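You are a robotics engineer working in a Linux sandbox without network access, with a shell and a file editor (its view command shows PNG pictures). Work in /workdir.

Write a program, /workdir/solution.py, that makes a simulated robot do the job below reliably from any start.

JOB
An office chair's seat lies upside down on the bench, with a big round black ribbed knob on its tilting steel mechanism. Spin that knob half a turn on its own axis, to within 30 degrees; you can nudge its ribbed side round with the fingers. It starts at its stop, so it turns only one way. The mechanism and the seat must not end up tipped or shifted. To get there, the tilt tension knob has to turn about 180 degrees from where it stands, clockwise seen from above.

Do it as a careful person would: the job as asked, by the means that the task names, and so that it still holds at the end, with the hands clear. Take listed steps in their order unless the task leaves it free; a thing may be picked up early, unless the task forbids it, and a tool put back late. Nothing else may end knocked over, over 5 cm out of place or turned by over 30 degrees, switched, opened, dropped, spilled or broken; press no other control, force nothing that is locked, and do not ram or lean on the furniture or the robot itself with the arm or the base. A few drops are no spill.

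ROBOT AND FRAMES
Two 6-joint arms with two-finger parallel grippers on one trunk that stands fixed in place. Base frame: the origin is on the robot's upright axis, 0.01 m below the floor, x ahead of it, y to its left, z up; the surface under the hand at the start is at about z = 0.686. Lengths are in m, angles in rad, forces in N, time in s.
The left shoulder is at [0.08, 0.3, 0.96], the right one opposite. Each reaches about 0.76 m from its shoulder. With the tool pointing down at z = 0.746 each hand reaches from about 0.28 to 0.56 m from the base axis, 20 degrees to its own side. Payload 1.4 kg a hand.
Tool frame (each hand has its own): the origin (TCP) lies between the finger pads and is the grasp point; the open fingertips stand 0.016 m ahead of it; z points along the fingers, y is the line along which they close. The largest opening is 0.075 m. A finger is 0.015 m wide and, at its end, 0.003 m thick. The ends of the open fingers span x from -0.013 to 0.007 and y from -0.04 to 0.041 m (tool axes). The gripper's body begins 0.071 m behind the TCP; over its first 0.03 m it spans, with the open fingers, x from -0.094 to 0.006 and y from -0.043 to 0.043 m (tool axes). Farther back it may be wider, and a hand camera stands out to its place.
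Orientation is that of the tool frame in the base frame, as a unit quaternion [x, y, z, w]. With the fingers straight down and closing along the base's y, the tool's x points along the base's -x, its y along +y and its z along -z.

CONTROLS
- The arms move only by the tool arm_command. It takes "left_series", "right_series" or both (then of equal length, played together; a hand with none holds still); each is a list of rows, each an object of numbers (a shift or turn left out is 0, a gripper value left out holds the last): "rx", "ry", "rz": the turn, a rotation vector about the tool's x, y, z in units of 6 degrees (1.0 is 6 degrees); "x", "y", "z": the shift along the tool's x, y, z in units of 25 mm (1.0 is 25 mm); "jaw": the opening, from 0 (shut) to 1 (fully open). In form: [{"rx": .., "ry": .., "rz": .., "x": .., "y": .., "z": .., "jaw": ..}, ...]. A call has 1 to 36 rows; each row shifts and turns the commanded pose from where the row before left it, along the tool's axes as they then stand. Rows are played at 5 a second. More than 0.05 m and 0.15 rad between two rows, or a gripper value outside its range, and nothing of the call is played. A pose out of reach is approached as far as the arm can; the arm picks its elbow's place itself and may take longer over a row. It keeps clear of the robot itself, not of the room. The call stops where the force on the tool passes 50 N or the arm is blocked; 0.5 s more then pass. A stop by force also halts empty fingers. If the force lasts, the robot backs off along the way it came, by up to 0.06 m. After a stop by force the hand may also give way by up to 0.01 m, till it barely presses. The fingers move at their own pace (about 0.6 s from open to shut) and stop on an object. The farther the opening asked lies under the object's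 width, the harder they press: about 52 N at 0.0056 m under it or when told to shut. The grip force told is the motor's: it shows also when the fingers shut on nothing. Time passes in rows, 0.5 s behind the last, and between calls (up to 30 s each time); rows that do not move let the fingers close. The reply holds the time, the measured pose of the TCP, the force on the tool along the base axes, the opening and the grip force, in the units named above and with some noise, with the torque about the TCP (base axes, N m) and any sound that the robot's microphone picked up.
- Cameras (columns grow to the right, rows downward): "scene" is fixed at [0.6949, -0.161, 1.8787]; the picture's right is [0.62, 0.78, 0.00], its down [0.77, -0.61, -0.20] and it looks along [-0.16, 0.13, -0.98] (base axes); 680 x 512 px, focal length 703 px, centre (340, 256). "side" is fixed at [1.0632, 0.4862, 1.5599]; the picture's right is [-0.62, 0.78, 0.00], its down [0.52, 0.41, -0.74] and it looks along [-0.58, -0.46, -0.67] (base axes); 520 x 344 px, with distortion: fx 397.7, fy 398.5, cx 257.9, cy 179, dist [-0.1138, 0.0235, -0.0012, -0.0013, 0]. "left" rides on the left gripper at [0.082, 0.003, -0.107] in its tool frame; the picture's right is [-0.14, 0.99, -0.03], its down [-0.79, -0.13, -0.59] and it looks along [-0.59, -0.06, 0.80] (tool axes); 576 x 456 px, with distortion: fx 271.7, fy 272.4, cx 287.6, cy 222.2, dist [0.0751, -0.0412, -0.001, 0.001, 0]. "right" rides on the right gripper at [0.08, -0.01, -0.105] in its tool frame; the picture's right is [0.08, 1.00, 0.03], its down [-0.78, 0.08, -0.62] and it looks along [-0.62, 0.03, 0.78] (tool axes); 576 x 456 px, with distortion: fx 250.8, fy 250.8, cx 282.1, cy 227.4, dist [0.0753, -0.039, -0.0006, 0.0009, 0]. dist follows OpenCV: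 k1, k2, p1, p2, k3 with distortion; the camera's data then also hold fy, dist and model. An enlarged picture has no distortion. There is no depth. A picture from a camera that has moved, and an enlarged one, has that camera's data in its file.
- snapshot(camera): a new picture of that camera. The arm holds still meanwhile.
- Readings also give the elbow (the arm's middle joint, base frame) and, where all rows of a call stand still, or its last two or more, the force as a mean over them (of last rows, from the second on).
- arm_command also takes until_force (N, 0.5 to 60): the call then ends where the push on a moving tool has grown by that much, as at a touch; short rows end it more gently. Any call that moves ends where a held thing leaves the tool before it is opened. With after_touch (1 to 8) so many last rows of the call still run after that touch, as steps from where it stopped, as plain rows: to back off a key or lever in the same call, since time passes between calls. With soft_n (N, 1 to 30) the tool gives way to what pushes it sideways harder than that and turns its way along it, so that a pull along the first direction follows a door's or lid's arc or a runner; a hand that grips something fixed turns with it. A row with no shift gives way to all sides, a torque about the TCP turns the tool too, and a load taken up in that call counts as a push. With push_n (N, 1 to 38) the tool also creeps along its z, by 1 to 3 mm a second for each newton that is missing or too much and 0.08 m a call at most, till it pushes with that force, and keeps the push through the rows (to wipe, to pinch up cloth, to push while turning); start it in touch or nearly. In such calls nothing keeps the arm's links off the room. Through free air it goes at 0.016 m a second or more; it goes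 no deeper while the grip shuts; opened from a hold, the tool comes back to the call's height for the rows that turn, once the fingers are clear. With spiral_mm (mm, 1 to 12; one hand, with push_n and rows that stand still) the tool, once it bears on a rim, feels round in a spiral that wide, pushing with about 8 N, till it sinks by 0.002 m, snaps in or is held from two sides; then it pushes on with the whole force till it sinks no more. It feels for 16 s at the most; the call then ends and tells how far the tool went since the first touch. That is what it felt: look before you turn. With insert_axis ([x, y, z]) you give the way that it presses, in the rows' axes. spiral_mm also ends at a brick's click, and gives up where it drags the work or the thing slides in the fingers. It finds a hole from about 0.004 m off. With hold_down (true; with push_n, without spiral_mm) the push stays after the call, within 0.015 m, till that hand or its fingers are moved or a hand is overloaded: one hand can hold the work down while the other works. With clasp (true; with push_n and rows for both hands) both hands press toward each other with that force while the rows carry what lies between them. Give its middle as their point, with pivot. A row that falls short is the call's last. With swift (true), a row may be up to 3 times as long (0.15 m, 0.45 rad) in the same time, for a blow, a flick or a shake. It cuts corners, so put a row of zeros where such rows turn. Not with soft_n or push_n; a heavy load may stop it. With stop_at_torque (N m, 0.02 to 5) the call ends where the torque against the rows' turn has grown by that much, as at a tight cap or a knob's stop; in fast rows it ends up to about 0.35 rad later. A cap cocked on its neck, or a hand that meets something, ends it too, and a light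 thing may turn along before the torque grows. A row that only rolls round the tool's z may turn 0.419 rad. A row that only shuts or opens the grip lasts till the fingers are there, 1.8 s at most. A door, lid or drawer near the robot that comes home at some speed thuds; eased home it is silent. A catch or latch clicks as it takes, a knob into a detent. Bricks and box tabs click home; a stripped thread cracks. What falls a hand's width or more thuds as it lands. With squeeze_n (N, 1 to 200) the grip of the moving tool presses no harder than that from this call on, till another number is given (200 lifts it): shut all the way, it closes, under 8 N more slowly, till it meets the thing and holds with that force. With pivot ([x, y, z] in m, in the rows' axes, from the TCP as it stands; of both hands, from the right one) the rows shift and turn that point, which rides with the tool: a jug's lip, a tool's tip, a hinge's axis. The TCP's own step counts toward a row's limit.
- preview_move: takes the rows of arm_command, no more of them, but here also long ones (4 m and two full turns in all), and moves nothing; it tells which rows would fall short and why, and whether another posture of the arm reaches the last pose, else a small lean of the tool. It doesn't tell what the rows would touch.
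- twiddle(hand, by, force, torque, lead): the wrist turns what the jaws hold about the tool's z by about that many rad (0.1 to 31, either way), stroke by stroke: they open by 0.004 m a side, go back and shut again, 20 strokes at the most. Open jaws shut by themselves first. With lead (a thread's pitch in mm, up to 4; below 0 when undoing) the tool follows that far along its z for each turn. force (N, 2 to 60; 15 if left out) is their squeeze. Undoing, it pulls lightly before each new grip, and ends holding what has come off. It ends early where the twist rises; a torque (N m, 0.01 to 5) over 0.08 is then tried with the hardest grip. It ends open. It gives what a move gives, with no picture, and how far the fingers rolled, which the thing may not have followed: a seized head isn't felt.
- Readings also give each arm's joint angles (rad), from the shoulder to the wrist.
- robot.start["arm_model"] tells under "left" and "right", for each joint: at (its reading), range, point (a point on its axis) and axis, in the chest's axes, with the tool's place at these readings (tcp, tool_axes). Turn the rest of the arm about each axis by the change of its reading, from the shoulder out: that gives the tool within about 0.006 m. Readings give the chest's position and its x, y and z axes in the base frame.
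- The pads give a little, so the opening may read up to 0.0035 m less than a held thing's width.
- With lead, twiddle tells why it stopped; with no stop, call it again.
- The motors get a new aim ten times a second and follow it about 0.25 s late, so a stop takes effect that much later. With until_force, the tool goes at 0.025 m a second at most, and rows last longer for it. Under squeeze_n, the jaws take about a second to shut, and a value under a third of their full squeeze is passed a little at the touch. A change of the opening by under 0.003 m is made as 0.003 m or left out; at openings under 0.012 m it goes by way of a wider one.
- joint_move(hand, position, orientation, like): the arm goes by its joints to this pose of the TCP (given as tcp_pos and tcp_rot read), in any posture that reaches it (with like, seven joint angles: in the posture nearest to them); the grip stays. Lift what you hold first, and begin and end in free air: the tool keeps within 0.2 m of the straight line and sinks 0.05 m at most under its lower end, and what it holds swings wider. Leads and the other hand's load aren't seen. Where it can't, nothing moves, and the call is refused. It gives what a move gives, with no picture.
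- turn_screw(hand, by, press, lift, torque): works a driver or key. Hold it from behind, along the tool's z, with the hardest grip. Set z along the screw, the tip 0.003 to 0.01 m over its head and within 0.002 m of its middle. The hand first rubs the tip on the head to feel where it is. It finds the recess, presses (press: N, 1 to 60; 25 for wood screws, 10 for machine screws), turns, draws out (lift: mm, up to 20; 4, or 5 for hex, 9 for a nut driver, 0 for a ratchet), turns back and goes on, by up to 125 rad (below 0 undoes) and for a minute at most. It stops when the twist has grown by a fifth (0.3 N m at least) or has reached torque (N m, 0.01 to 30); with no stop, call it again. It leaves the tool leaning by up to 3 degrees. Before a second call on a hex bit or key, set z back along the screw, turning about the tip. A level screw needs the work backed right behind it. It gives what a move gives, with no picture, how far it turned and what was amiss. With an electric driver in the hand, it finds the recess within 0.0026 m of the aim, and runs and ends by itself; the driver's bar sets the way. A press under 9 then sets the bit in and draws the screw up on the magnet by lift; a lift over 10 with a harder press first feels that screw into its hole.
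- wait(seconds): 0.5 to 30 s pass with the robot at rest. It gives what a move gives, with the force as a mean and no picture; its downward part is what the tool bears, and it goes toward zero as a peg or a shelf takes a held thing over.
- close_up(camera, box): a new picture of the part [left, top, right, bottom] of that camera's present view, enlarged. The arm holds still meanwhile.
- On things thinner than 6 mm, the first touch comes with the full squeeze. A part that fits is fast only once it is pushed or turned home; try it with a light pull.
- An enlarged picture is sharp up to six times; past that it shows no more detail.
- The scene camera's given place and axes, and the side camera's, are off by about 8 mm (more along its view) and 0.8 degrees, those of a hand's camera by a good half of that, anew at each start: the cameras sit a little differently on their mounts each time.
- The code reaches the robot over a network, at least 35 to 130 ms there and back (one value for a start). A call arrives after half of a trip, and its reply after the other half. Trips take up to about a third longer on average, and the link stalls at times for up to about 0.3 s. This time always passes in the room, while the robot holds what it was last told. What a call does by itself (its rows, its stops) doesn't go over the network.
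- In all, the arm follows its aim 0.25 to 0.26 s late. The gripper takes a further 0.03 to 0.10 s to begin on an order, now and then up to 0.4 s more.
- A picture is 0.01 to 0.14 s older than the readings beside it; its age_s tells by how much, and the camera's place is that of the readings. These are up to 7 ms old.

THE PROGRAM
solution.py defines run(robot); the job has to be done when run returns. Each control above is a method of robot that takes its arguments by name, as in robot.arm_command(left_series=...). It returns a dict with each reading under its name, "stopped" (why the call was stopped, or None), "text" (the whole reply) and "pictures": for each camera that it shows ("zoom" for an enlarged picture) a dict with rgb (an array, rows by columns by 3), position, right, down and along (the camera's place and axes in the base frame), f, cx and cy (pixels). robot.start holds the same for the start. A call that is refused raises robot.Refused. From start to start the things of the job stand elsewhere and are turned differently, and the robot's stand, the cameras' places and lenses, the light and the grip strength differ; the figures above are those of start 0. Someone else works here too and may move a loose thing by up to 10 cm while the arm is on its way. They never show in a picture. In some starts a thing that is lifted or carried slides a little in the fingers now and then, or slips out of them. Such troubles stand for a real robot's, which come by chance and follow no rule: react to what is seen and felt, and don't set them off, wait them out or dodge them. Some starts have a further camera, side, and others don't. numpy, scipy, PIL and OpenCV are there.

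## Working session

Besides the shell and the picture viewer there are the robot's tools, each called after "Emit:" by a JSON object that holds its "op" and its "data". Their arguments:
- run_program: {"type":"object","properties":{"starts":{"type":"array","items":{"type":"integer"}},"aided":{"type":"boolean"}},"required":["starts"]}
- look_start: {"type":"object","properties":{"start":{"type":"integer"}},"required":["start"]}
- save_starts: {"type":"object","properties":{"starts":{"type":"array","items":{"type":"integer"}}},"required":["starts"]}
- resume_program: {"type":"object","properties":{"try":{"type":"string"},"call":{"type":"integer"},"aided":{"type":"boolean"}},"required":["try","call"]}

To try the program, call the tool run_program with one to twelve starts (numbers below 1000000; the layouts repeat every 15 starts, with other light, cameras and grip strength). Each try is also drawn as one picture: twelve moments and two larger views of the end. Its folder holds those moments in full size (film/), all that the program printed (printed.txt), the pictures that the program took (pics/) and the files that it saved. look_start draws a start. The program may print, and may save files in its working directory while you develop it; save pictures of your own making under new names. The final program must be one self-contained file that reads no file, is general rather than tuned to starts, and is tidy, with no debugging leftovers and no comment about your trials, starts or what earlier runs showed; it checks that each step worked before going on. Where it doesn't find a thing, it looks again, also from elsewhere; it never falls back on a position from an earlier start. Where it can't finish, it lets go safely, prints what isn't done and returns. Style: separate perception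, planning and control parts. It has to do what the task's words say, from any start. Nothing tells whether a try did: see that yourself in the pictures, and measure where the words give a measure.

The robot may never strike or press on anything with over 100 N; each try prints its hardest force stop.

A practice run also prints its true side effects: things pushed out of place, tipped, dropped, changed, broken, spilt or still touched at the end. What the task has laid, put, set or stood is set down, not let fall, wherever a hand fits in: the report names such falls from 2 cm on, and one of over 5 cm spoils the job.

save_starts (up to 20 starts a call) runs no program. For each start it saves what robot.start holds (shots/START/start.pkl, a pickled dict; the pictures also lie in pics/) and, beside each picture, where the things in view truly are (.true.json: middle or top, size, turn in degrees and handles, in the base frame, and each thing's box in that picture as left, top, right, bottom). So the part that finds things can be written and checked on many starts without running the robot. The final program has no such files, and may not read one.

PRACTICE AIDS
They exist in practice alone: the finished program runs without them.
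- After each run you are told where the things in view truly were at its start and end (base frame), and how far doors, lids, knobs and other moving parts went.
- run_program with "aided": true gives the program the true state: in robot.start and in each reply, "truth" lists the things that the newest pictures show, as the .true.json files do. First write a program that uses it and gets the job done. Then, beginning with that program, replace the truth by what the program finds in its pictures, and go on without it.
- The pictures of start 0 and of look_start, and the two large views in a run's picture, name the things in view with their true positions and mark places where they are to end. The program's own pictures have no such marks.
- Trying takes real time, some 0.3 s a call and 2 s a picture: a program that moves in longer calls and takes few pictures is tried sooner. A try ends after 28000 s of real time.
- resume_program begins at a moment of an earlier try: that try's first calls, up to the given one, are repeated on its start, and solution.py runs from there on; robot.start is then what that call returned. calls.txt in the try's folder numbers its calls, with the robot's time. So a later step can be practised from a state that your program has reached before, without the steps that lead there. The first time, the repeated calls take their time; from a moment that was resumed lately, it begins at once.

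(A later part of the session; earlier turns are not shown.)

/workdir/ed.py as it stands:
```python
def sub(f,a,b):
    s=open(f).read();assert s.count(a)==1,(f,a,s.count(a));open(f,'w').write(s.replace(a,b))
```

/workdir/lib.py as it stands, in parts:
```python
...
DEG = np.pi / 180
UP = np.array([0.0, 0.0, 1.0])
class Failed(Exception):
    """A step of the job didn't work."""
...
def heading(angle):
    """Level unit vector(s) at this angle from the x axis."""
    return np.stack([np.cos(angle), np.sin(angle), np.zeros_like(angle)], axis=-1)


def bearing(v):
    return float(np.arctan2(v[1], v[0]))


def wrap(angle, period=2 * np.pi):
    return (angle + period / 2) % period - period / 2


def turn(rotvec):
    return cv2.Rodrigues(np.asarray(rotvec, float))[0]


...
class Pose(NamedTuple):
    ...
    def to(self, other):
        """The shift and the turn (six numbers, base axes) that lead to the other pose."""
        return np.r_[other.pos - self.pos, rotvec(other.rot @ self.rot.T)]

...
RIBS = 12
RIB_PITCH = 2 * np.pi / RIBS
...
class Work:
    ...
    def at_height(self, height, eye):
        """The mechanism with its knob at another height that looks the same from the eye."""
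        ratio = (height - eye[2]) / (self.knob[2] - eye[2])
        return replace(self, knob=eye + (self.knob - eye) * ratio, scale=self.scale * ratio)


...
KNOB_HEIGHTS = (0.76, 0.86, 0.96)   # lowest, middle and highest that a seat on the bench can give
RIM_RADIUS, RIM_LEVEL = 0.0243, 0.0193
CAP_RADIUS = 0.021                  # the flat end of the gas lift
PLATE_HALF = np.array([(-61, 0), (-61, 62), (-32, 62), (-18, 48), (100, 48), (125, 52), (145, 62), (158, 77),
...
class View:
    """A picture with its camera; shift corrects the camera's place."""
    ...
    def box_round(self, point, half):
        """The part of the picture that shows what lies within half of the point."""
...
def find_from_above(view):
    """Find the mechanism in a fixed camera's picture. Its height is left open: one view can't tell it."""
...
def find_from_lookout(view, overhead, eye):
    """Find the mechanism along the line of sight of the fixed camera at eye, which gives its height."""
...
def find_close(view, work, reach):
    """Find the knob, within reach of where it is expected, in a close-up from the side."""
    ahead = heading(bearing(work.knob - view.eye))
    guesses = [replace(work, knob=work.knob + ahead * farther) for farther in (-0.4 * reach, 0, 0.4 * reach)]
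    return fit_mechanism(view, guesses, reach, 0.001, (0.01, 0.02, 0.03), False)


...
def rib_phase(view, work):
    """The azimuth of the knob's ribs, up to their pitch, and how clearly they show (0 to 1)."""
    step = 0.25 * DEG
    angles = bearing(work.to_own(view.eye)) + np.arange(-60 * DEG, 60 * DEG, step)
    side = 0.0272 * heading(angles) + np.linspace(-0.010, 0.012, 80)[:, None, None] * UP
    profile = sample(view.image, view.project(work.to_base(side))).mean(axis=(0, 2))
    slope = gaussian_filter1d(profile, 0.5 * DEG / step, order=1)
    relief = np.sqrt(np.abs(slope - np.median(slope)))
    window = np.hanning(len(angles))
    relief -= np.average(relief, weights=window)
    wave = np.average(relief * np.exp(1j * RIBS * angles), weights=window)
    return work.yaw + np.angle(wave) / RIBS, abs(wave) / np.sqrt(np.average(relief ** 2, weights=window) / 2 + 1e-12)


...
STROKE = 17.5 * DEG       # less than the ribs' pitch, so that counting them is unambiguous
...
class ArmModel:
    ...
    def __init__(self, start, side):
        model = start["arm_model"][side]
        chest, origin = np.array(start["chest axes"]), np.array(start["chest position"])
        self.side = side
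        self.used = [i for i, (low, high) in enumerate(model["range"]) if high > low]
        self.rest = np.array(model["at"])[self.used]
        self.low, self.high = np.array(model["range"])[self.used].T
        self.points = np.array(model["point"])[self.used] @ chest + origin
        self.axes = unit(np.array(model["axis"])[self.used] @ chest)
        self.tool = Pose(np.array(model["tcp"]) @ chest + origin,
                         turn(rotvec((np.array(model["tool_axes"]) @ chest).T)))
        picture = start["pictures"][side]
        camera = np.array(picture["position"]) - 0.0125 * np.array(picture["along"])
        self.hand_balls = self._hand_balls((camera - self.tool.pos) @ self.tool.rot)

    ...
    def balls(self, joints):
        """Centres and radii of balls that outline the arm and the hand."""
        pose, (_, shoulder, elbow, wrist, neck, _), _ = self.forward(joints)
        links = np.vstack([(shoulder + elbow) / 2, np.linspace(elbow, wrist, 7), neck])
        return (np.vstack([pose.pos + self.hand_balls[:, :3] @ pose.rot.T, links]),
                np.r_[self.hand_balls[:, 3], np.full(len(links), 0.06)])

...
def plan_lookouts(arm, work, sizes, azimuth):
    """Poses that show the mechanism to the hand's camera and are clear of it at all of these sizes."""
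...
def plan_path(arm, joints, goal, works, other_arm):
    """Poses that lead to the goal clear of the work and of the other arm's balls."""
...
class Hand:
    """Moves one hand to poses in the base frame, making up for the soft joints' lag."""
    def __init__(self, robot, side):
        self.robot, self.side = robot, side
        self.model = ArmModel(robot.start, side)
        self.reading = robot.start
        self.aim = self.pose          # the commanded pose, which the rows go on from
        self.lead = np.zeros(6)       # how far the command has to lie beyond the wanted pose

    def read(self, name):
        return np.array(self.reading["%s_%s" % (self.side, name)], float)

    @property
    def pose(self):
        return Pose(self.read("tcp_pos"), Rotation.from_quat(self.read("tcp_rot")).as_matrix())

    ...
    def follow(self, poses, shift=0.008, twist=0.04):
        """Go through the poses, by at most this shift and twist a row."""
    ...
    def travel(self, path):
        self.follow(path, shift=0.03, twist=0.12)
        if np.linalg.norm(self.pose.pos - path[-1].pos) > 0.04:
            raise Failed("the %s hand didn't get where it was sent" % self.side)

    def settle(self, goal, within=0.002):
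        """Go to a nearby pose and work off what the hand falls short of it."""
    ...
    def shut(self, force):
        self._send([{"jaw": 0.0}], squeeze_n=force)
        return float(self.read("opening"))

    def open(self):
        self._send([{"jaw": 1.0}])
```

```bash
cd /workdir && python3 - <<'EOF'
from ed import sub
sub('src/b_perc.py','''    """The azimuth of the knob's ribs, up to their pitch, and how clearly they show (0 to 1)."""''','''    """The ribs' azimuth on the mechanism, up to their pitch, and how clearly they show (0 to 1)."""''')
sub('src/b_perc.py','return work.yaw + np.angle(wave) / RIBS,','return np.angle(wave) / RIBS,')
sub('src/d_ctrl.py','''        self.lead = np.zeros(6)       # how far the command has to lie beyond the wanted pose
''','''        self.lead = np.zeros(6)       # how far the command has to lie beyond the wanted pose
        self.home = self.pose
        self.home_view = View(robot.start["pictures"][side])
        self.camera_offset = np.zeros(3)
''')
s=open('src/d_ctrl.py').read()
s+='''
    def snapshot(self):
        """A view from the hand's camera. The open fingers in it tell where the camera really sits."""
        picture = self.robot.snapshot(camera=self.side)["pictures"][self.side]
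        score, offset = camera_offset(picture, self.pose, self.side)
        if score > GOOD_FINGERS:
            self.camera_offset = offset
        return View(picture, self.pose.rot @ self.camera_offset)

    def close_up(self, point, half):
        own = (point - self.pose.pos) @ self.pose.rot - self.camera_offset
        box = self.home_view.box_round(self.home.pos + self.home.rot @ own, half)
        picture = self.robot.close_up(camera=self.side, box=box)["pictures"]["zoom"]
        return View(picture, self.pose.rot @ self.camera_offset)
'''
open('src/d_ctrl.py','w').write(s)
sub('src/b_perc.py','''RIM_RADIUS, RIM_LEVEL = 0.0243, 0.0193
''','''GOOD_FAR, GOOD_CLOSE, GOOD_FINGERS, GOOD_RIBS = 0.28, 0.38, 0.35, 0.25     # least scores that count as found
RIM_RADIUS, RIM_LEVEL = 0.0243, 0.0193
''')
EOF
cat > src/e_job.py <<'EOF'


# ============================================================================================= job

GOAL, CLOSE_ENOUGH = 180 * DEG, 4 * DEG
SQUEEZE = 22


class Job:
    def __init__(self, robot):
        self.robot = robot
        self.hands = [Hand(robot, side) for side in ("left", "right")]
        self.hand = self.work = self.swing = self.phase = None
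        self.turned = self.uncounted = 0.0

    def go(self, goal, works):
        other = next(hand for hand in self.hands if hand is not self.hand)
        self.hand.travel(plan_path(self.hand.model, self.hand.joints, goal, works, other.model.balls(other.joints)))

    def locate(self):
        view = View(self.robot.start["pictures"]["scene"])
        fit = find_from_above(view)
        overhead = fit.work
        sizes = [overhead.at_height(height, view.eye) for height in KNOB_HEIGHTS]
        swing, self.hand = max(((plan_swing(hand.model, sizes[1]), hand) for hand in self.hands), key=lambda x: x[0].room)
        for lookout in plan_lookouts(self.hand.model, sizes[1], sizes, swing.azimuth):
            self.go(lookout, sizes)
            fit = find_from_lookout(self.hand.snapshot(), overhead, view.eye)
            if fit.score > GOOD_FAR:
                self.work = replace(fit.work, scale=overhead.at_height(fit.work.knob[2], view.eye).scale)
                self.swing = plan_swing(self.hand.model, self.work)
                return
        raise Failed("not found")

    def facing(self, swung=0.0, **where):
        return facing(self.work, self.swing.azimuth - swung, self.swing.pitch, **where)

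    def look(self, reach=0.02):
        view = self.hand.close_up(self.work.knob, 0.075)
        fit = find_close(view, self.work, reach)
        if fit.score < GOOD_CLOSE:
            raise Failed("the knob isn't where it was")
        self.work = fit.work
        return view

    def count(self, view):
        phase, clarity = rib_phase(view, self.work)
        if clarity < GOOD_RIBS:
            raise Failed("the ribs don't show")
        gain = 0 if self.phase is None else self.uncounted / 2 + wrap(self.phase - phase - self.uncounted / 2, RIB_PITCH)
        self.phase, self.turned, self.uncounted = phase, self.turned + gain, 0.0
        return gain

    def approach(self):
        self.go(self.facing(back=0.10, lift=0.03), [self.work])
        self.look(0.03)
        self.hand.settle(self.facing(back=0.06, lift=0.005))
        self.hand.snapshot()
        self.count(self.look())
        self.hand.settle(self.facing(back=0.033))
        self.look()
        self.hand.settle(self.facing())

    def centre(self):
        for _ in range(3):
            view = self.look()
            if np.linalg.norm(self.facing().pos - self.hand.pose.pos) < 0.004:
                break
            self.hand.settle(self.facing())
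        return view

    def ratchet(self):
        for _ in range(20):
            self.count(self.centre())
            if self.turned > GOAL - CLOSE_ENOUGH:
                return
            width = self.hand.shut(SQUEEZE)
            stroke = self.uncounted = min(STROKE, GOAL - self.turned + 2 * DEG)
            self.hand.follow([self.facing(part) for part in np.linspace(0, stroke, 4)[1:]])
            self.hand.open()
            self.hand.follow([self.facing(part) for part in np.linspace(stroke, 0, 4)[1:]])

    def withdraw(self):
        self.hand.open()
        self.hand.follow([self.facing(back=0.06, lift=0.005), self.facing(back=0.10, lift=0.03)])
        self.go(self.hand.home, [self.work])


def run(robot):
    job = Job(robot)
    job.locate()
    job.approach()
    job.ratchet()
    job.withdraw()
    print("turned %.0f" % (job.turned / DEG))
EOF
cat > dev.py <<'EOF'


import pickle, traceback
np.set_printoptions(precision=1, suppress=True, linewidth=220, sign=' ', floatmode='fixed')
_log = []
_calls = []
def L(*a): _log.append(' '.join(str(x) for x in a))
class _Spy:
    def __init__(s, r):
        s.r = r; s.start = r.start; s.Refused = r.Refused; s.t0 = {}
        s.truth(r.start)
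    def truth(s, rep):
        out = ''
        for x in rep.get('truth') or []:
            s.t0.setdefault(x['name'], x); o = s.t0[x['name']]
            if x['name'] == 'tilt tension knob':
                out += ' KNOB %s d%s' % (x.get('now'), (np.array(x['pivot']) - o['pivot']) * 1e3)
            elif x['name'] == 'gas lift':
                out += ' LIFT d%s' % ((np.array(x['centre']) - o['centre']) * 1e3)
        return out
    def __getattr__(s, name):
        def call(**kw):
            rep = getattr(s.r, name)(**kw)
            if name == 'arm_command':
                side = 'left' if 'left_series' in kw else 'right'; rows = kw[side + '_series']
                h = [h for h in _job[0].hands if h.side == side][0]
                P = Pose(np.array(rep[side + '_tcp_pos']), Rotation.from_quat(rep[side + '_tcp_rot']).as_matrix())
                e = P.to(h.aim)
                L('t%.0f' % rep['clock'], 'rows', len(rows), 'jaw' if 'jaw' in rows[-1] else '   ', 'lag', e[:3] * 1e3, e[3:] / DEG, 'F', np.array(rep[side + '_contact_force']),
                  'Tz', rep[side + '_torque'][2], 'open %.1f' % (rep[side + '_opening'] * 1e3), rep[side + '_grip_force'], rep['stopped'] or '', s.truth(rep))
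                _calls.append(dict(kind='arm', aim=tuple(h.aim), pose=tuple(P), rep={k: v for k, v in rep.items() if k != 'pictures'}))
            return rep
        return call
_job = []
_init = Job.__init__
def _ji(self, robot): _job.append(self); _init(self, robot)
Job.__init__ = _ji
def _wrapfit(name):
    f = globals()[name]
    def g(view, *a):
        fit = f(view, *a); j = _job[0]
        if fit is None: L(name, None); return fit
        w = fit.work; extra = ''
        if name == 'find_close':
            P = j.hand.pose; out = -heading(bearing(P.rot[:, 2])); d = (P.pos - w.knob) @ turn(w.lean)
            extra = 'TCP back/side/up %s' % (np.array([d @ out, d @ np.cross(out, UP), d[2]]) * 1e3)
            _calls.append(dict(kind='fit', pose=tuple(P), work=(w.knob, w.yaw, w.scale, w.lean), guess=(a[0].knob, a[0].yaw, a[0].scale, a[0].lean), eye=view.eye, score=fit.score))
        L('   ', name, '%.2f' % fit.score, w.knob * 1e3, 'yaw %.1f s %.3f' % (w.yaw / DEG % 360, w.scale), np.array(w.lean[:2]) / DEG, extra)
        return fit
    globals()[name] = g
for _n in ('find_from_above', 'find_from_lookout', 'find_close', 'confirm_from_above'):
    if _n in globals(): _wrapfit(_n)
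_rp = rib_phase
def rib_phase(view, work):
    r = _rp(view, work); L('    ribs %.1f clarity %.2f (before: %.1f)' % (r[0] / DEG, r[1], _job[0].turned / DEG)); return r
_co = camera_offset
def camera_offset(*a):
    r = _co(*a); L('    camoff %.2f' % r[0], r[1] * 1e3); return r
_ps = plan_swing
def plan_swing(arm, work):
    r = _ps(arm, work); L('    swing', arm.side, 'room %.1f az %.1f pitch %.0f' % (r.room * 1e3, r.azimuth / DEG % 360, r.pitch / DEG)); return r
_run = run
def run(robot):
    try:
        _run(_Spy(robot))
    except Exception:
        L(traceback.format_exc()); print(traceback.format_exc()[-300:])
    open('log.txt', 'w').write('\n'.join(_log) + '\n')
    pickle.dump((_calls, {k: v for k, v in robot.start.items()}), open('calls.pkl', 'wb'))
EOF
cat > mk.sh <<'EOF'
cd /workdir
cat src/a_head.py src/b_perc.py src/c_plan.py src/d_ctrl.py src/e_job.py > lib.py
if [ "$1" = dev ]; then cat lib.py dev.py $2 > solution.py; else cp lib.py solution.py; fi
python3 -c "import solution"
EOF
sh mk.sh dev
```

```text
(no output)
```

Emit:
{"op": "run_program", "data": {"starts": [3], "aided": true}}

```text
start 3: the program ran to its end; ended at 129 s after 83 calls; force stops 0; side effects: none; picture: runs/010_start3/film.png
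truly, at the start (base frame, m): tilt tension knob middle [0.616, -0.107, 0.924], turned to 0.0 degrees (shut 0.0, open 720.0); chair seat middle [0.565, -0.071, 0.8], turned 55.0 degrees; machine screw middle [0.531, -0.158, 0.839], turned -135.0 degrees; tilt housing middle [0.577, -0.08, 0.867], turned to -0.0 degrees (shut 0.0, open 10.0); chair tilt mechanism middle [0.559, -0.068, 0.855], turned 55.0 degrees; left-hand loop armrest middle [0.453, -0.618, 0.815], turned -119.0 degrees; gas lift middle [0.538, -0.053, 0.978], turned 39.0 degrees; machine screw middle [0.433, -0.582, 0.759], turned -152.0 degrees; seat height lever middle [0.669, 0.128, 0.883], turned to -0.0 degrees (shut 0.0, open 9.0); machine screw middle [0.422, -0.607, 0.759], turned 96.0 degrees; machine screw middle [0.398, -0.643, 0.759], turned 66.0 degrees; machine screw middle [0.691, -0.092, 0.845], turned 55.0 degrees; machine screw middle [0.445, -0.644, 0.759], turned -14.0 degrees; right-hand loop armrest middle [0.412, -0.652, 0.8], turned -121.0 degrees; mobile phone middle [0.758, -0.421, 0.758], turned 144.0 degrees; gas lift outer tube middle [0.538, -0.053, 1.174], slid to -0.0 (shut 0.0, open 0.107)
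truly, at the end (base frame, m): tilt tension knob middle [0.616, -0.107, 0.923], turned to 174.8 degrees (shut 0.0, open 720.0); chair seat middle [0.565, -0.071, 0.8], turned 55.0 degrees; machine screw middle [0.531, -0.158, 0.839], turned -135.0 degrees; tilt housing middle [0.577, -0.08, 0.867], turned to -0.0 degrees (shut 0.0, open 10.0); chair tilt mechanism middle [0.559, -0.068, 0.855], turned 55.0 degrees; left-hand loop armrest middle [0.453, -0.618, 0.815], turned -119.0 degrees; gas lift middle [0.538, -0.054, 0.978], turned 39.0 degrees; machine screw middle [0.433, -0.582, 0.759], turned -152.0 degrees; seat height lever middle [0.669, 0.128, 0.883], turned to -0.0 degrees (shut 0.0, open 9.0); machine screw middle [0.422, -0.607, 0.759], turned 96.0 degrees; machine screw middle [0.398, -0.643, 0.759], turned 66.0 degrees; machine screw middle [0.691, -0.092, 0.845], turned 55.0 degrees; machine screw middle [0.445, -0.644, 0.759], turned -14.0 degrees; right-hand loop armrest middle [0.412, -0.652, 0.8], turned -121.0 degrees; mobile phone middle [0.758, -0.421, 0.758], turned 144.0 degrees; gas lift outer tube middle [0.538, -0.054, 1.174], slid to -0.0 (shut 0.0, open 0.107)
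truly, parts that move: tilt tension knob turns from 0 (shut) to 720 (open) degrees: 0 at the start, 0 to 174.8 on the way, 174.8 at the end; tilt housing turns from 0 (shut) to 10 (open) degrees: -0 at the start, -0 to -0 on the way, -0 at the end; seat height lever turns from 0 (shut) to 9 (open) degrees: -0 at the start, -0 to -0 on the way, -0 at the end; gas lift outer tube slides from 0 (shut) to 107 (open) mm: -0 at the start, -0 to -0 on the way, -0 at the end
turned 178
```

```bash
cd /workdir && cut -c1-190 runs/010_start3/log.txt | head -75
```

```text
    find_from_above 0.52 [ 626.8 -109.4  888.3] yaw 145.9 s 1.163 [-0.0 -0.0] 
    swing left room -26.2 az 122.1 pitch 20
    swing right room 29.3 az 258.9 pitch 24
t14 rows 24     lag [ 2.1  1.1 -0.8] [ 0.2 -0.0  0.2] F [-8.7  0.8 -3.8] Tz 0.06 open 74.9 0.0   KNOB 0.0 d[ 0.0  0.0  0.0] LIFT d[ 0.0  0.0  0.0]
    camoff 0.67 [-2.1 -1.4 -3.6]
    find_from_lookout 0.37 [ 618.2 -111.1  914.0] yaw 146.1 s 1.114 [-6.5 -2.2] 
    swing right room 25.3 az 258.7 pitch 24
t17 rows 7     lag [-1.6  4.8 -3.1] [ 0.5  0.2  0.8] F [-4.1  0.6 -0.8] Tz -0.01 open 74.9 0.0   KNOB 0.0 d[ 0.0  0.0  0.0] LIFT d[ 0.0  0.0  0.0]
    find_close 0.53 [ 618.9 -103.1  913.6] yaw 144.6 s 1.137 [-4.3 -3.7] TCP back/side/up [110.8  -9.7  36.6]
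t19 rows 7     lag [-0.1  2.6  8.2] [ 0.4 -1.0  0.2] F [ 2.4 -0.7 -0.2] Tz 0.02 open 74.9 0.0   KNOB 0.0 d[ 0.0  0.0  0.0] LIFT d[ 0.0  0.0  0.0]
t20 rows 2     lag [  1.3   2.9  11.4] [ 0.5 -1.6  0.5] F [-2.2 -0.4 -2.3] Tz 0.03 open 74.9 0.0   KNOB 0.0 d[ 0.0  0.0  0.0] LIFT d[ 0.0  0.0  0.0]
t21 rows 1     lag [  1.4   2.6  12.2] [ 0.4 -1.8  0.6] F [-1.1  0.2 -2.1] Tz -0.05 open 74.9 0.1   KNOB 0.0 d[ 0.0  0.0  0.0] LIFT d[ 0.0  0.0  0.0]
    camoff 0.70 [-1.7 -1.5 -3.6]
    find_close 0.54 [617.9 -96.7 917.8] yaw 144.2 s 1.137 [-4.8 -3.5] TCP back/side/up [65.4 -4.2 -1.0]
    ribs 1.8 clarity 0.63 (before: 0.0)
t23 rows 5     lag [ 0.7  3.2  1.2] [-0.3 -0.4  0.0] F [-7.0 -0.4 -2.1] Tz 0.05 open 74.9 0.1   KNOB 0.0 d[ 0.0  0.0  0.0] LIFT d[ 0.0  0.0  0.0]
t24 rows 2     lag [-0.3  2.1 -5.9] [-0.3  0.4 -0.1] F [-12.3  -0.5  -1.4] Tz 0.05 open 74.9 0.1   KNOB 0.0 d[ 0.0  0.0  0.0] LIFT d[ 0.0  0.0  0.0]
t25 rows 1     lag [-1.8  1.3 -7.2] [-0.3  0.8 -0.1] F [-4.3 -0.1  0.9] Tz 0.04 open 74.9 0.2   KNOB 0.0 d[ 0.0  0.0  0.0] LIFT d[ 0.0  0.0  0.0]
t26 rows 1     lag [-2.9  1.0 -7.3] [-0.3  0.9 -0.1] F [ 3.0  0.3  1.7] Tz -0.04 open 74.9 0.0   KNOB 0.0 d[ 0.0  0.0  0.0] LIFT d[ 0.0  0.0  0.0]
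    find_close 0.53 [618.4 -96.3 920.0] yaw 143.7 s 1.137 [-5.8 -3.1] TCP back/side/up [32.8 -1.7 -2.8]
t27 rows 4     lag [-0.7  2.2 -5.2] [-0.3  0.6 -0.2] F [-12.9  -0.9  -2.0] Tz 0.08 open 74.9 0.0   KNOB 0.0 d[ 0.0  0.0  0.0] LIFT d[ 0.0  0.0  0.0]
t28 rows 1     lag [-1.2  3.0 -6.0] [-0.5  0.5 -0.3] F [-12.5  -0.7  -1.2] Tz 0.05 open 74.9 0.0   KNOB 0.0 d[ 0.0  0.0  0.0] LIFT d[ 0.0  0.0  0.0]
    find_close 0.51 [618.1 -94.6 922.4] yaw 143.6 s 1.137 [-3.2 -4.1] TCP back/side/up [ 5.2 -1.2 -1.6]
    ribs 0.8 clarity 0.70 (before: 0.0)
t30 rows 1 jaw lag [-1.6  2.0 -3.5] [-0.1  0.4  0.1] F [ 3.5 -0.5  2.0] Tz -0.07 open 64.8 20.0   KNOB 0.0 d[ 0.0  0.0  0.0] LIFT d[ 0.0  0.0  0.0]
t32 rows 9     lag [-3.0  3.0 -6.0] [-0.9  0.7 -0.5] F [ 6.6 -1.5  1.6] Tz 0.1 open 64.4 19.1   KNOB 14.9 d[ 0.0  0.0  0.0] LIFT d[ 0.0  0.0  0.0]
t33 rows 1 jaw lag [-2.5  2.6 -3.5] [-0.6  0.5 -0.1] F [ 3.3 -0.5  0.3] Tz 0.06 open 74.9 0.0   KNOB 14.9 d[ 0.0  0.0  0.0] LIFT d[ 0.0  0.0  0.0]
t36 rows 9     lag [-0.2 -0.5 -4.6] [ 0.3  0.1  0.2] F [-14.7   0.3  -1.2] Tz -0.09 open 74.9 0.0   KNOB 14.9 d[ 0.0  0.0  0.0] LIFT d[ 0.0  0.0  0.0]
    find_close 0.47 [619.7 -97.9 923.3] yaw 143.4 s 1.137 [-3.8 -3.9] TCP back/side/up [-2.4  3.4 -1.1]
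t37 rows 1     lag [ 0.7 -0.4 -5.0] [-0.3  0.3  0.2] F [-9.1  0.1 -1.4] Tz -0.04 open 74.9 0.1   KNOB 14.9 d[ 0.0  0.0  0.0] LIFT d[ 0.0  0.0  0.0]
t37 rows 1     lag [-0.7  0.1 -4.3] [ 0.1  0.4  0.1] F [-4.0  0.5  0.1] Tz -0.07 open 74.9 0.0   KNOB 14.9 d[ 0.0  0.0  0.0] LIFT d[ 0.0  0.0  0.0]
    find_close 0.48 [619.9 -97.8 922.7] yaw 143.3 s 1.137 [-3.4 -4.1] TCP back/side/up [ 3.3 -1.4 -0.1]
    ribs -13.9 clarity 0.69 (before: 1.1)
t39 rows 1 jaw lag [ 0.3 -0.9 -4.4] [-0.0  0.2 -0.0] F [ 2.7 -0.7  3.3] Tz -0.02 open 65.5 19.1   KNOB 14.8 d[ 0.0  0.0  0.0] LIFT d[ 0.0  0.0  0.0]
t42 rows 9     lag [-0.2 -2.2 -9.5] [-1.7  0.5 -1.7] F [ 5.9 -1.0  2.2] Tz 0.08 open 65.5 19.5   KNOB 29.2 d[ 0.0  0.0  0.0] LIFT d[ 0.0  0.0  0.0]
t42 rows 1 jaw lag [-3.1  1.5 -6.8] [-0.7  0.6 -0.3] F [ 4.5 -0.8  1.7] Tz 0.07 open 74.9 0.1   KNOB 29.2 d[ 0.0  0.0  0.0] LIFT d[ 0.0  0.0  0.0]
t45 rows 9     lag [ 0.6 -1.2 -4.2] [ 0.1  0.6  0.2] F [-10.2   0.0  -0.1] Tz -0.06 open 74.9 0.1   KNOB 29.2 d[ 0.0  0.0  0.0] LIFT d[ 0.0  0.0  0.0]
    find_close 0.49 [619.7 -97.4 922.8] yaw 143.5 s 1.137 [-3.3 -3.9] TCP back/side/up [ 2.5 -0.2 -0.9]
    ribs 1.2 clarity 0.67 (before: 15.8)
t46 rows 1 jaw lag [ 0.5 -1.1 -4.2] [ 0.0  0.1 -0.1] F [-9.4  0.4  0.6] Tz -0.09 open 64.0 20.5   KNOB 29.2 d[ 0.0  0.0  0.0] LIFT d[ 0.0  0.0  0.0]
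t49 rows 9     lag [-0.7 -2.4 -8.6] [-1.6  0.7 -1.8] F [ 5.5  0.7  2.6] Tz 0.08 open 64.0 19.9   KNOB 43.6 d[ 0.0  0.0  0.0] LIFT d[ 0.0  0.0  0.0]
t50 rows 1 jaw lag [-0.8  1.5 -0.2] [-0.2  0.0 -0.1] F [ 1.2  0.6 -0.5] Tz 0.06 open 74.9 0.0   KNOB 43.6 d[ 0.0  0.0  0.0] LIFT d[ 0.0  0.0  0.0]
t52 rows 9     lag [ 0.9 -0.9 -3.7] [ 0.3  0.2  0.2] F [-3.8 -0.4  0.0] Tz -0.09 open 74.9 0.0   KNOB 43.6 d[ 0.0  0.0  0.0] LIFT d[ 0.0  0.0  0.0]
    find_close 0.46 [619.6 -97.6 923.1] yaw 143.3 s 1.137 [-3.4 -4.1] TCP back/side/up [ 2.2  0.2 -1.6]
    ribs -12.8 clarity 0.67 (before: 30.6)
t54 rows 1 jaw lag [ 0.2 -0.7 -4.4] [ 0.2  0.4  0.2] F [ 0.8  0.5  2.1] Tz 0.01 open 65.5 21.2   KNOB 43.6 d[ 0.0  0.0  0.0] LIFT d[ 0.0  0.0  0.0]
t56 rows 9     lag [-0.9 -2.4 -8.6] [-1.6  0.6 -2.0] F [ 5.2  0.8  2.8] Tz 0.11 open 65.5 20.8   KNOB 57.8 d[ 0.0  0.0  0.0] LIFT d[ 0.0  0.0  0.0]
t57 rows 1 jaw lag [-0.6  1.5 -0.8] [-0.4  0.2 -0.2] F [ 2.8  0.0 -0.2] Tz 0.04 open 74.9 0.1   KNOB 58.0 d[ 0.0  0.0  0.0] LIFT d[ 0.0  0.0  0.0]
t60 rows 9     lag [ 0.8 -0.6 -3.7] [ 0.3  0.1  0.2] F [-8.7  0.5 -0.8] Tz -0.05 open 74.9 0.0   KNOB 58.0 d[ 0.0  0.0  0.0] LIFT d[ 0.0  0.0  0.0]
    find_close 0.49 [619.9 -96.9 922.9] yaw 143.7 s 1.137 [-3.2 -4.0] TCP back/side/up [ 3.5  0.3 -1.1]
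    ribs 1.4 clarity 0.66 (before: 44.7)
t61 rows 1 jaw lag [ 0.5  0.2 -3.5] [ 0.1  0.2  0.1] F [-9.8 -0.5 -0.3] Tz -0.09 open 64.8 20.7   KNOB 57.9 d[ 0.0  0.0  0.0] LIFT d[ 0.0  0.0  0.0]
t63 rows 9     lag [ 0.1 -0.7 -8.0] [-1.4  0.4 -1.7] F [ 5.0 -0.7  2.5] Tz 0.12 open 64.8 20.5   KNOB 72.3 d[ 0.0  0.0  0.0] LIFT d[ 0.0  0.0  0.0]
t64 rows 1 jaw lag [-1.4  2.4 -3.2] [-0.2  0.1 -0.5] F [-3.9 -1.2  1.3] Tz 0.04 open 74.5 0.1   KNOB 72.3 d[ 0.0  0.0  0.0] LIFT d[ 0.0  0.0  0.0]
t67 rows 9     lag [ 0.7 -0.7 -4.1] [-0.0  0.4  0.2] F [-10.3  -0.2  -1.4] Tz -0.09 open 74.5 0.1   KNOB 72.3 d[ 0.0  0.0  0.0] LIFT d[ 0.0  0.0  0.0]
    find_close 0.47 [619.5 -97.7 922.8] yaw 143.4 s 1.137 [-3.5 -3.9] TCP back/side/up [ 1.7 -0.2 -0.8]
    ribs -11.8 clarity 0.68 (before: 60.4)
t68 rows 1 jaw lag [ 0.7 -0.6 -4.8] [ 0.1  0.2  0.0] F [-6.0  0.1  0.1] Tz 0.0 open 65.1 20.8   KNOB 72.4 d[ 0.0  0.0  0.0] LIFT d[ 0.0  0.0  0.0]
t71 rows 9     lag [-1.3 -2.9 -9.5] [-1.7  0.8 -2.1] F [ 2.3 -0.4  1.3] Tz 0.15 open 65.1 21.0   KNOB 86.6 d[ 0.0  0.0  0.0] LIFT d[ 0.0  0.0  0.0]
t72 rows 1 jaw lag [-2.8  1.2 -4.5] [-0.4  0.6 -0.3] F [ 4.4  1.4  0.2] Tz 0.11 open 74.9 0.0   KNOB 86.6 d[ 0.0  0.0  0.0] LIFT d[ 0.0  0.0  0.0]
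t74 rows 9     lag [ 1.2  0.2 -3.7] [-0.0  0.2  0.2] F [-8.7  0.2 -0.7] Tz -0.02 open 74.9 0.0   KNOB 86.6 d[ 0.0  0.0  0.0] LIFT d[ 0.0  0.0  0.0]
    find_close 0.51 [620.2 -97.5 922.5] yaw 143.8 s 1.137 [-5.0 -3.4] TCP back/side/up [ 3.9  0.9 -1.1]
    ribs 2.4 clarity 0.60 (before: 73.7)
t76 rows 1 jaw lag [ 0.3 -0.3 -0.2] [ 0.0  0.3  0.0] F [-8.3  1.9 -0.2] Tz -0.04 open 65.1 20.6   KNOB 86.6 d[ 0.0  0.0  0.0] LIFT d[ 0.0  0.0  0.0]
t78 rows 9     lag [ 0.2 -1.9 -5.4] [-1.3  0.2 -1.1] F [10.3 -0.1  2.1] Tz 0.17 open 65.1 21.2   KNOB 102.0 d[ 0.0  0.0  0.0] LIFT d[ 0.0  0.0  0.0]
t79 rows 1 jaw lag [-1.6  0.3 -4.0] [-0.8  0.1 -0.5] F [ 4.8 -0.2  1.6] Tz 0.03 open 74.9 0.0   KNOB 102.0 d[ 0.0  0.0  0.0] LIFT d[ 0.0  0.0  0.0]
t82 rows 9     lag [ 0.1 -0.8 -4.5] [ 0.4  0.3  0.4] F [ 3.0  0.6  1.3] Tz -0.01 open 74.9 0.1   KNOB 102.0 d[ 0.0  0.0  0.0] LIFT d[ 0.0  0.0  0.0]
    find_close 0.52 [619.6 -98.0 922.8] yaw 143.4 s 1.137 [-3.4 -4.2] TCP back/side/up [ 1.9 -1.0 -0.7]
    ribs -10.9 clarity 0.70 (before: 89.5)
t83 rows 1 jaw lag [ 1.0 -1.6  0.6] [ 0.1 -0.1 -0.1] F [-4.4  1.2  0.4] Tz 0.05 open 64.4 20.2   KNOB 102.0 d[ 0.0  0.0  0.0] LIFT d[ 0.0  0.0  0.0]
t86 rows 9     lag [-1.2 -2.8 -3.9] [-1.4  0.8 -1.2] F [ 7.8  1.2  0.9] Tz 0.13 open 64.4 19.3   KNOB 116.6 d[ 0.0  0.0  0.0] LIFT d[ 0.0  0.0  0.0]
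t86 rows 1 jaw lag [-1.2 -0.7 -1.5] [-0.8  0.3 -0.6] F [ 3.5  0.7  0.4] Tz 0.02 open 74.9 0.0   KNOB 116.6 d[ 0.0  0.0  0.0] LIFT d[ 0.0  0.0  0.0]
t89 rows 9     lag [ 1.3 -0.3 -4.8] [ 0.3  0.2  0.3] F [-9.5  0.9 -0.9] Tz -0.06 open 74.9 0.0   KNOB 116.6 d[ 0.0  0.0  0.0] LIFT d[ 0.0  0.0  0.0]
    find_close 0.49 [619.7 -97.4 923.0] yaw 143.6 s 1.137 [-3.1 -3.9] TCP back/side/up [ 3.8  0.4 -0.4]
    ribs 3.3 clarity 0.63 (before: 102.8)
```

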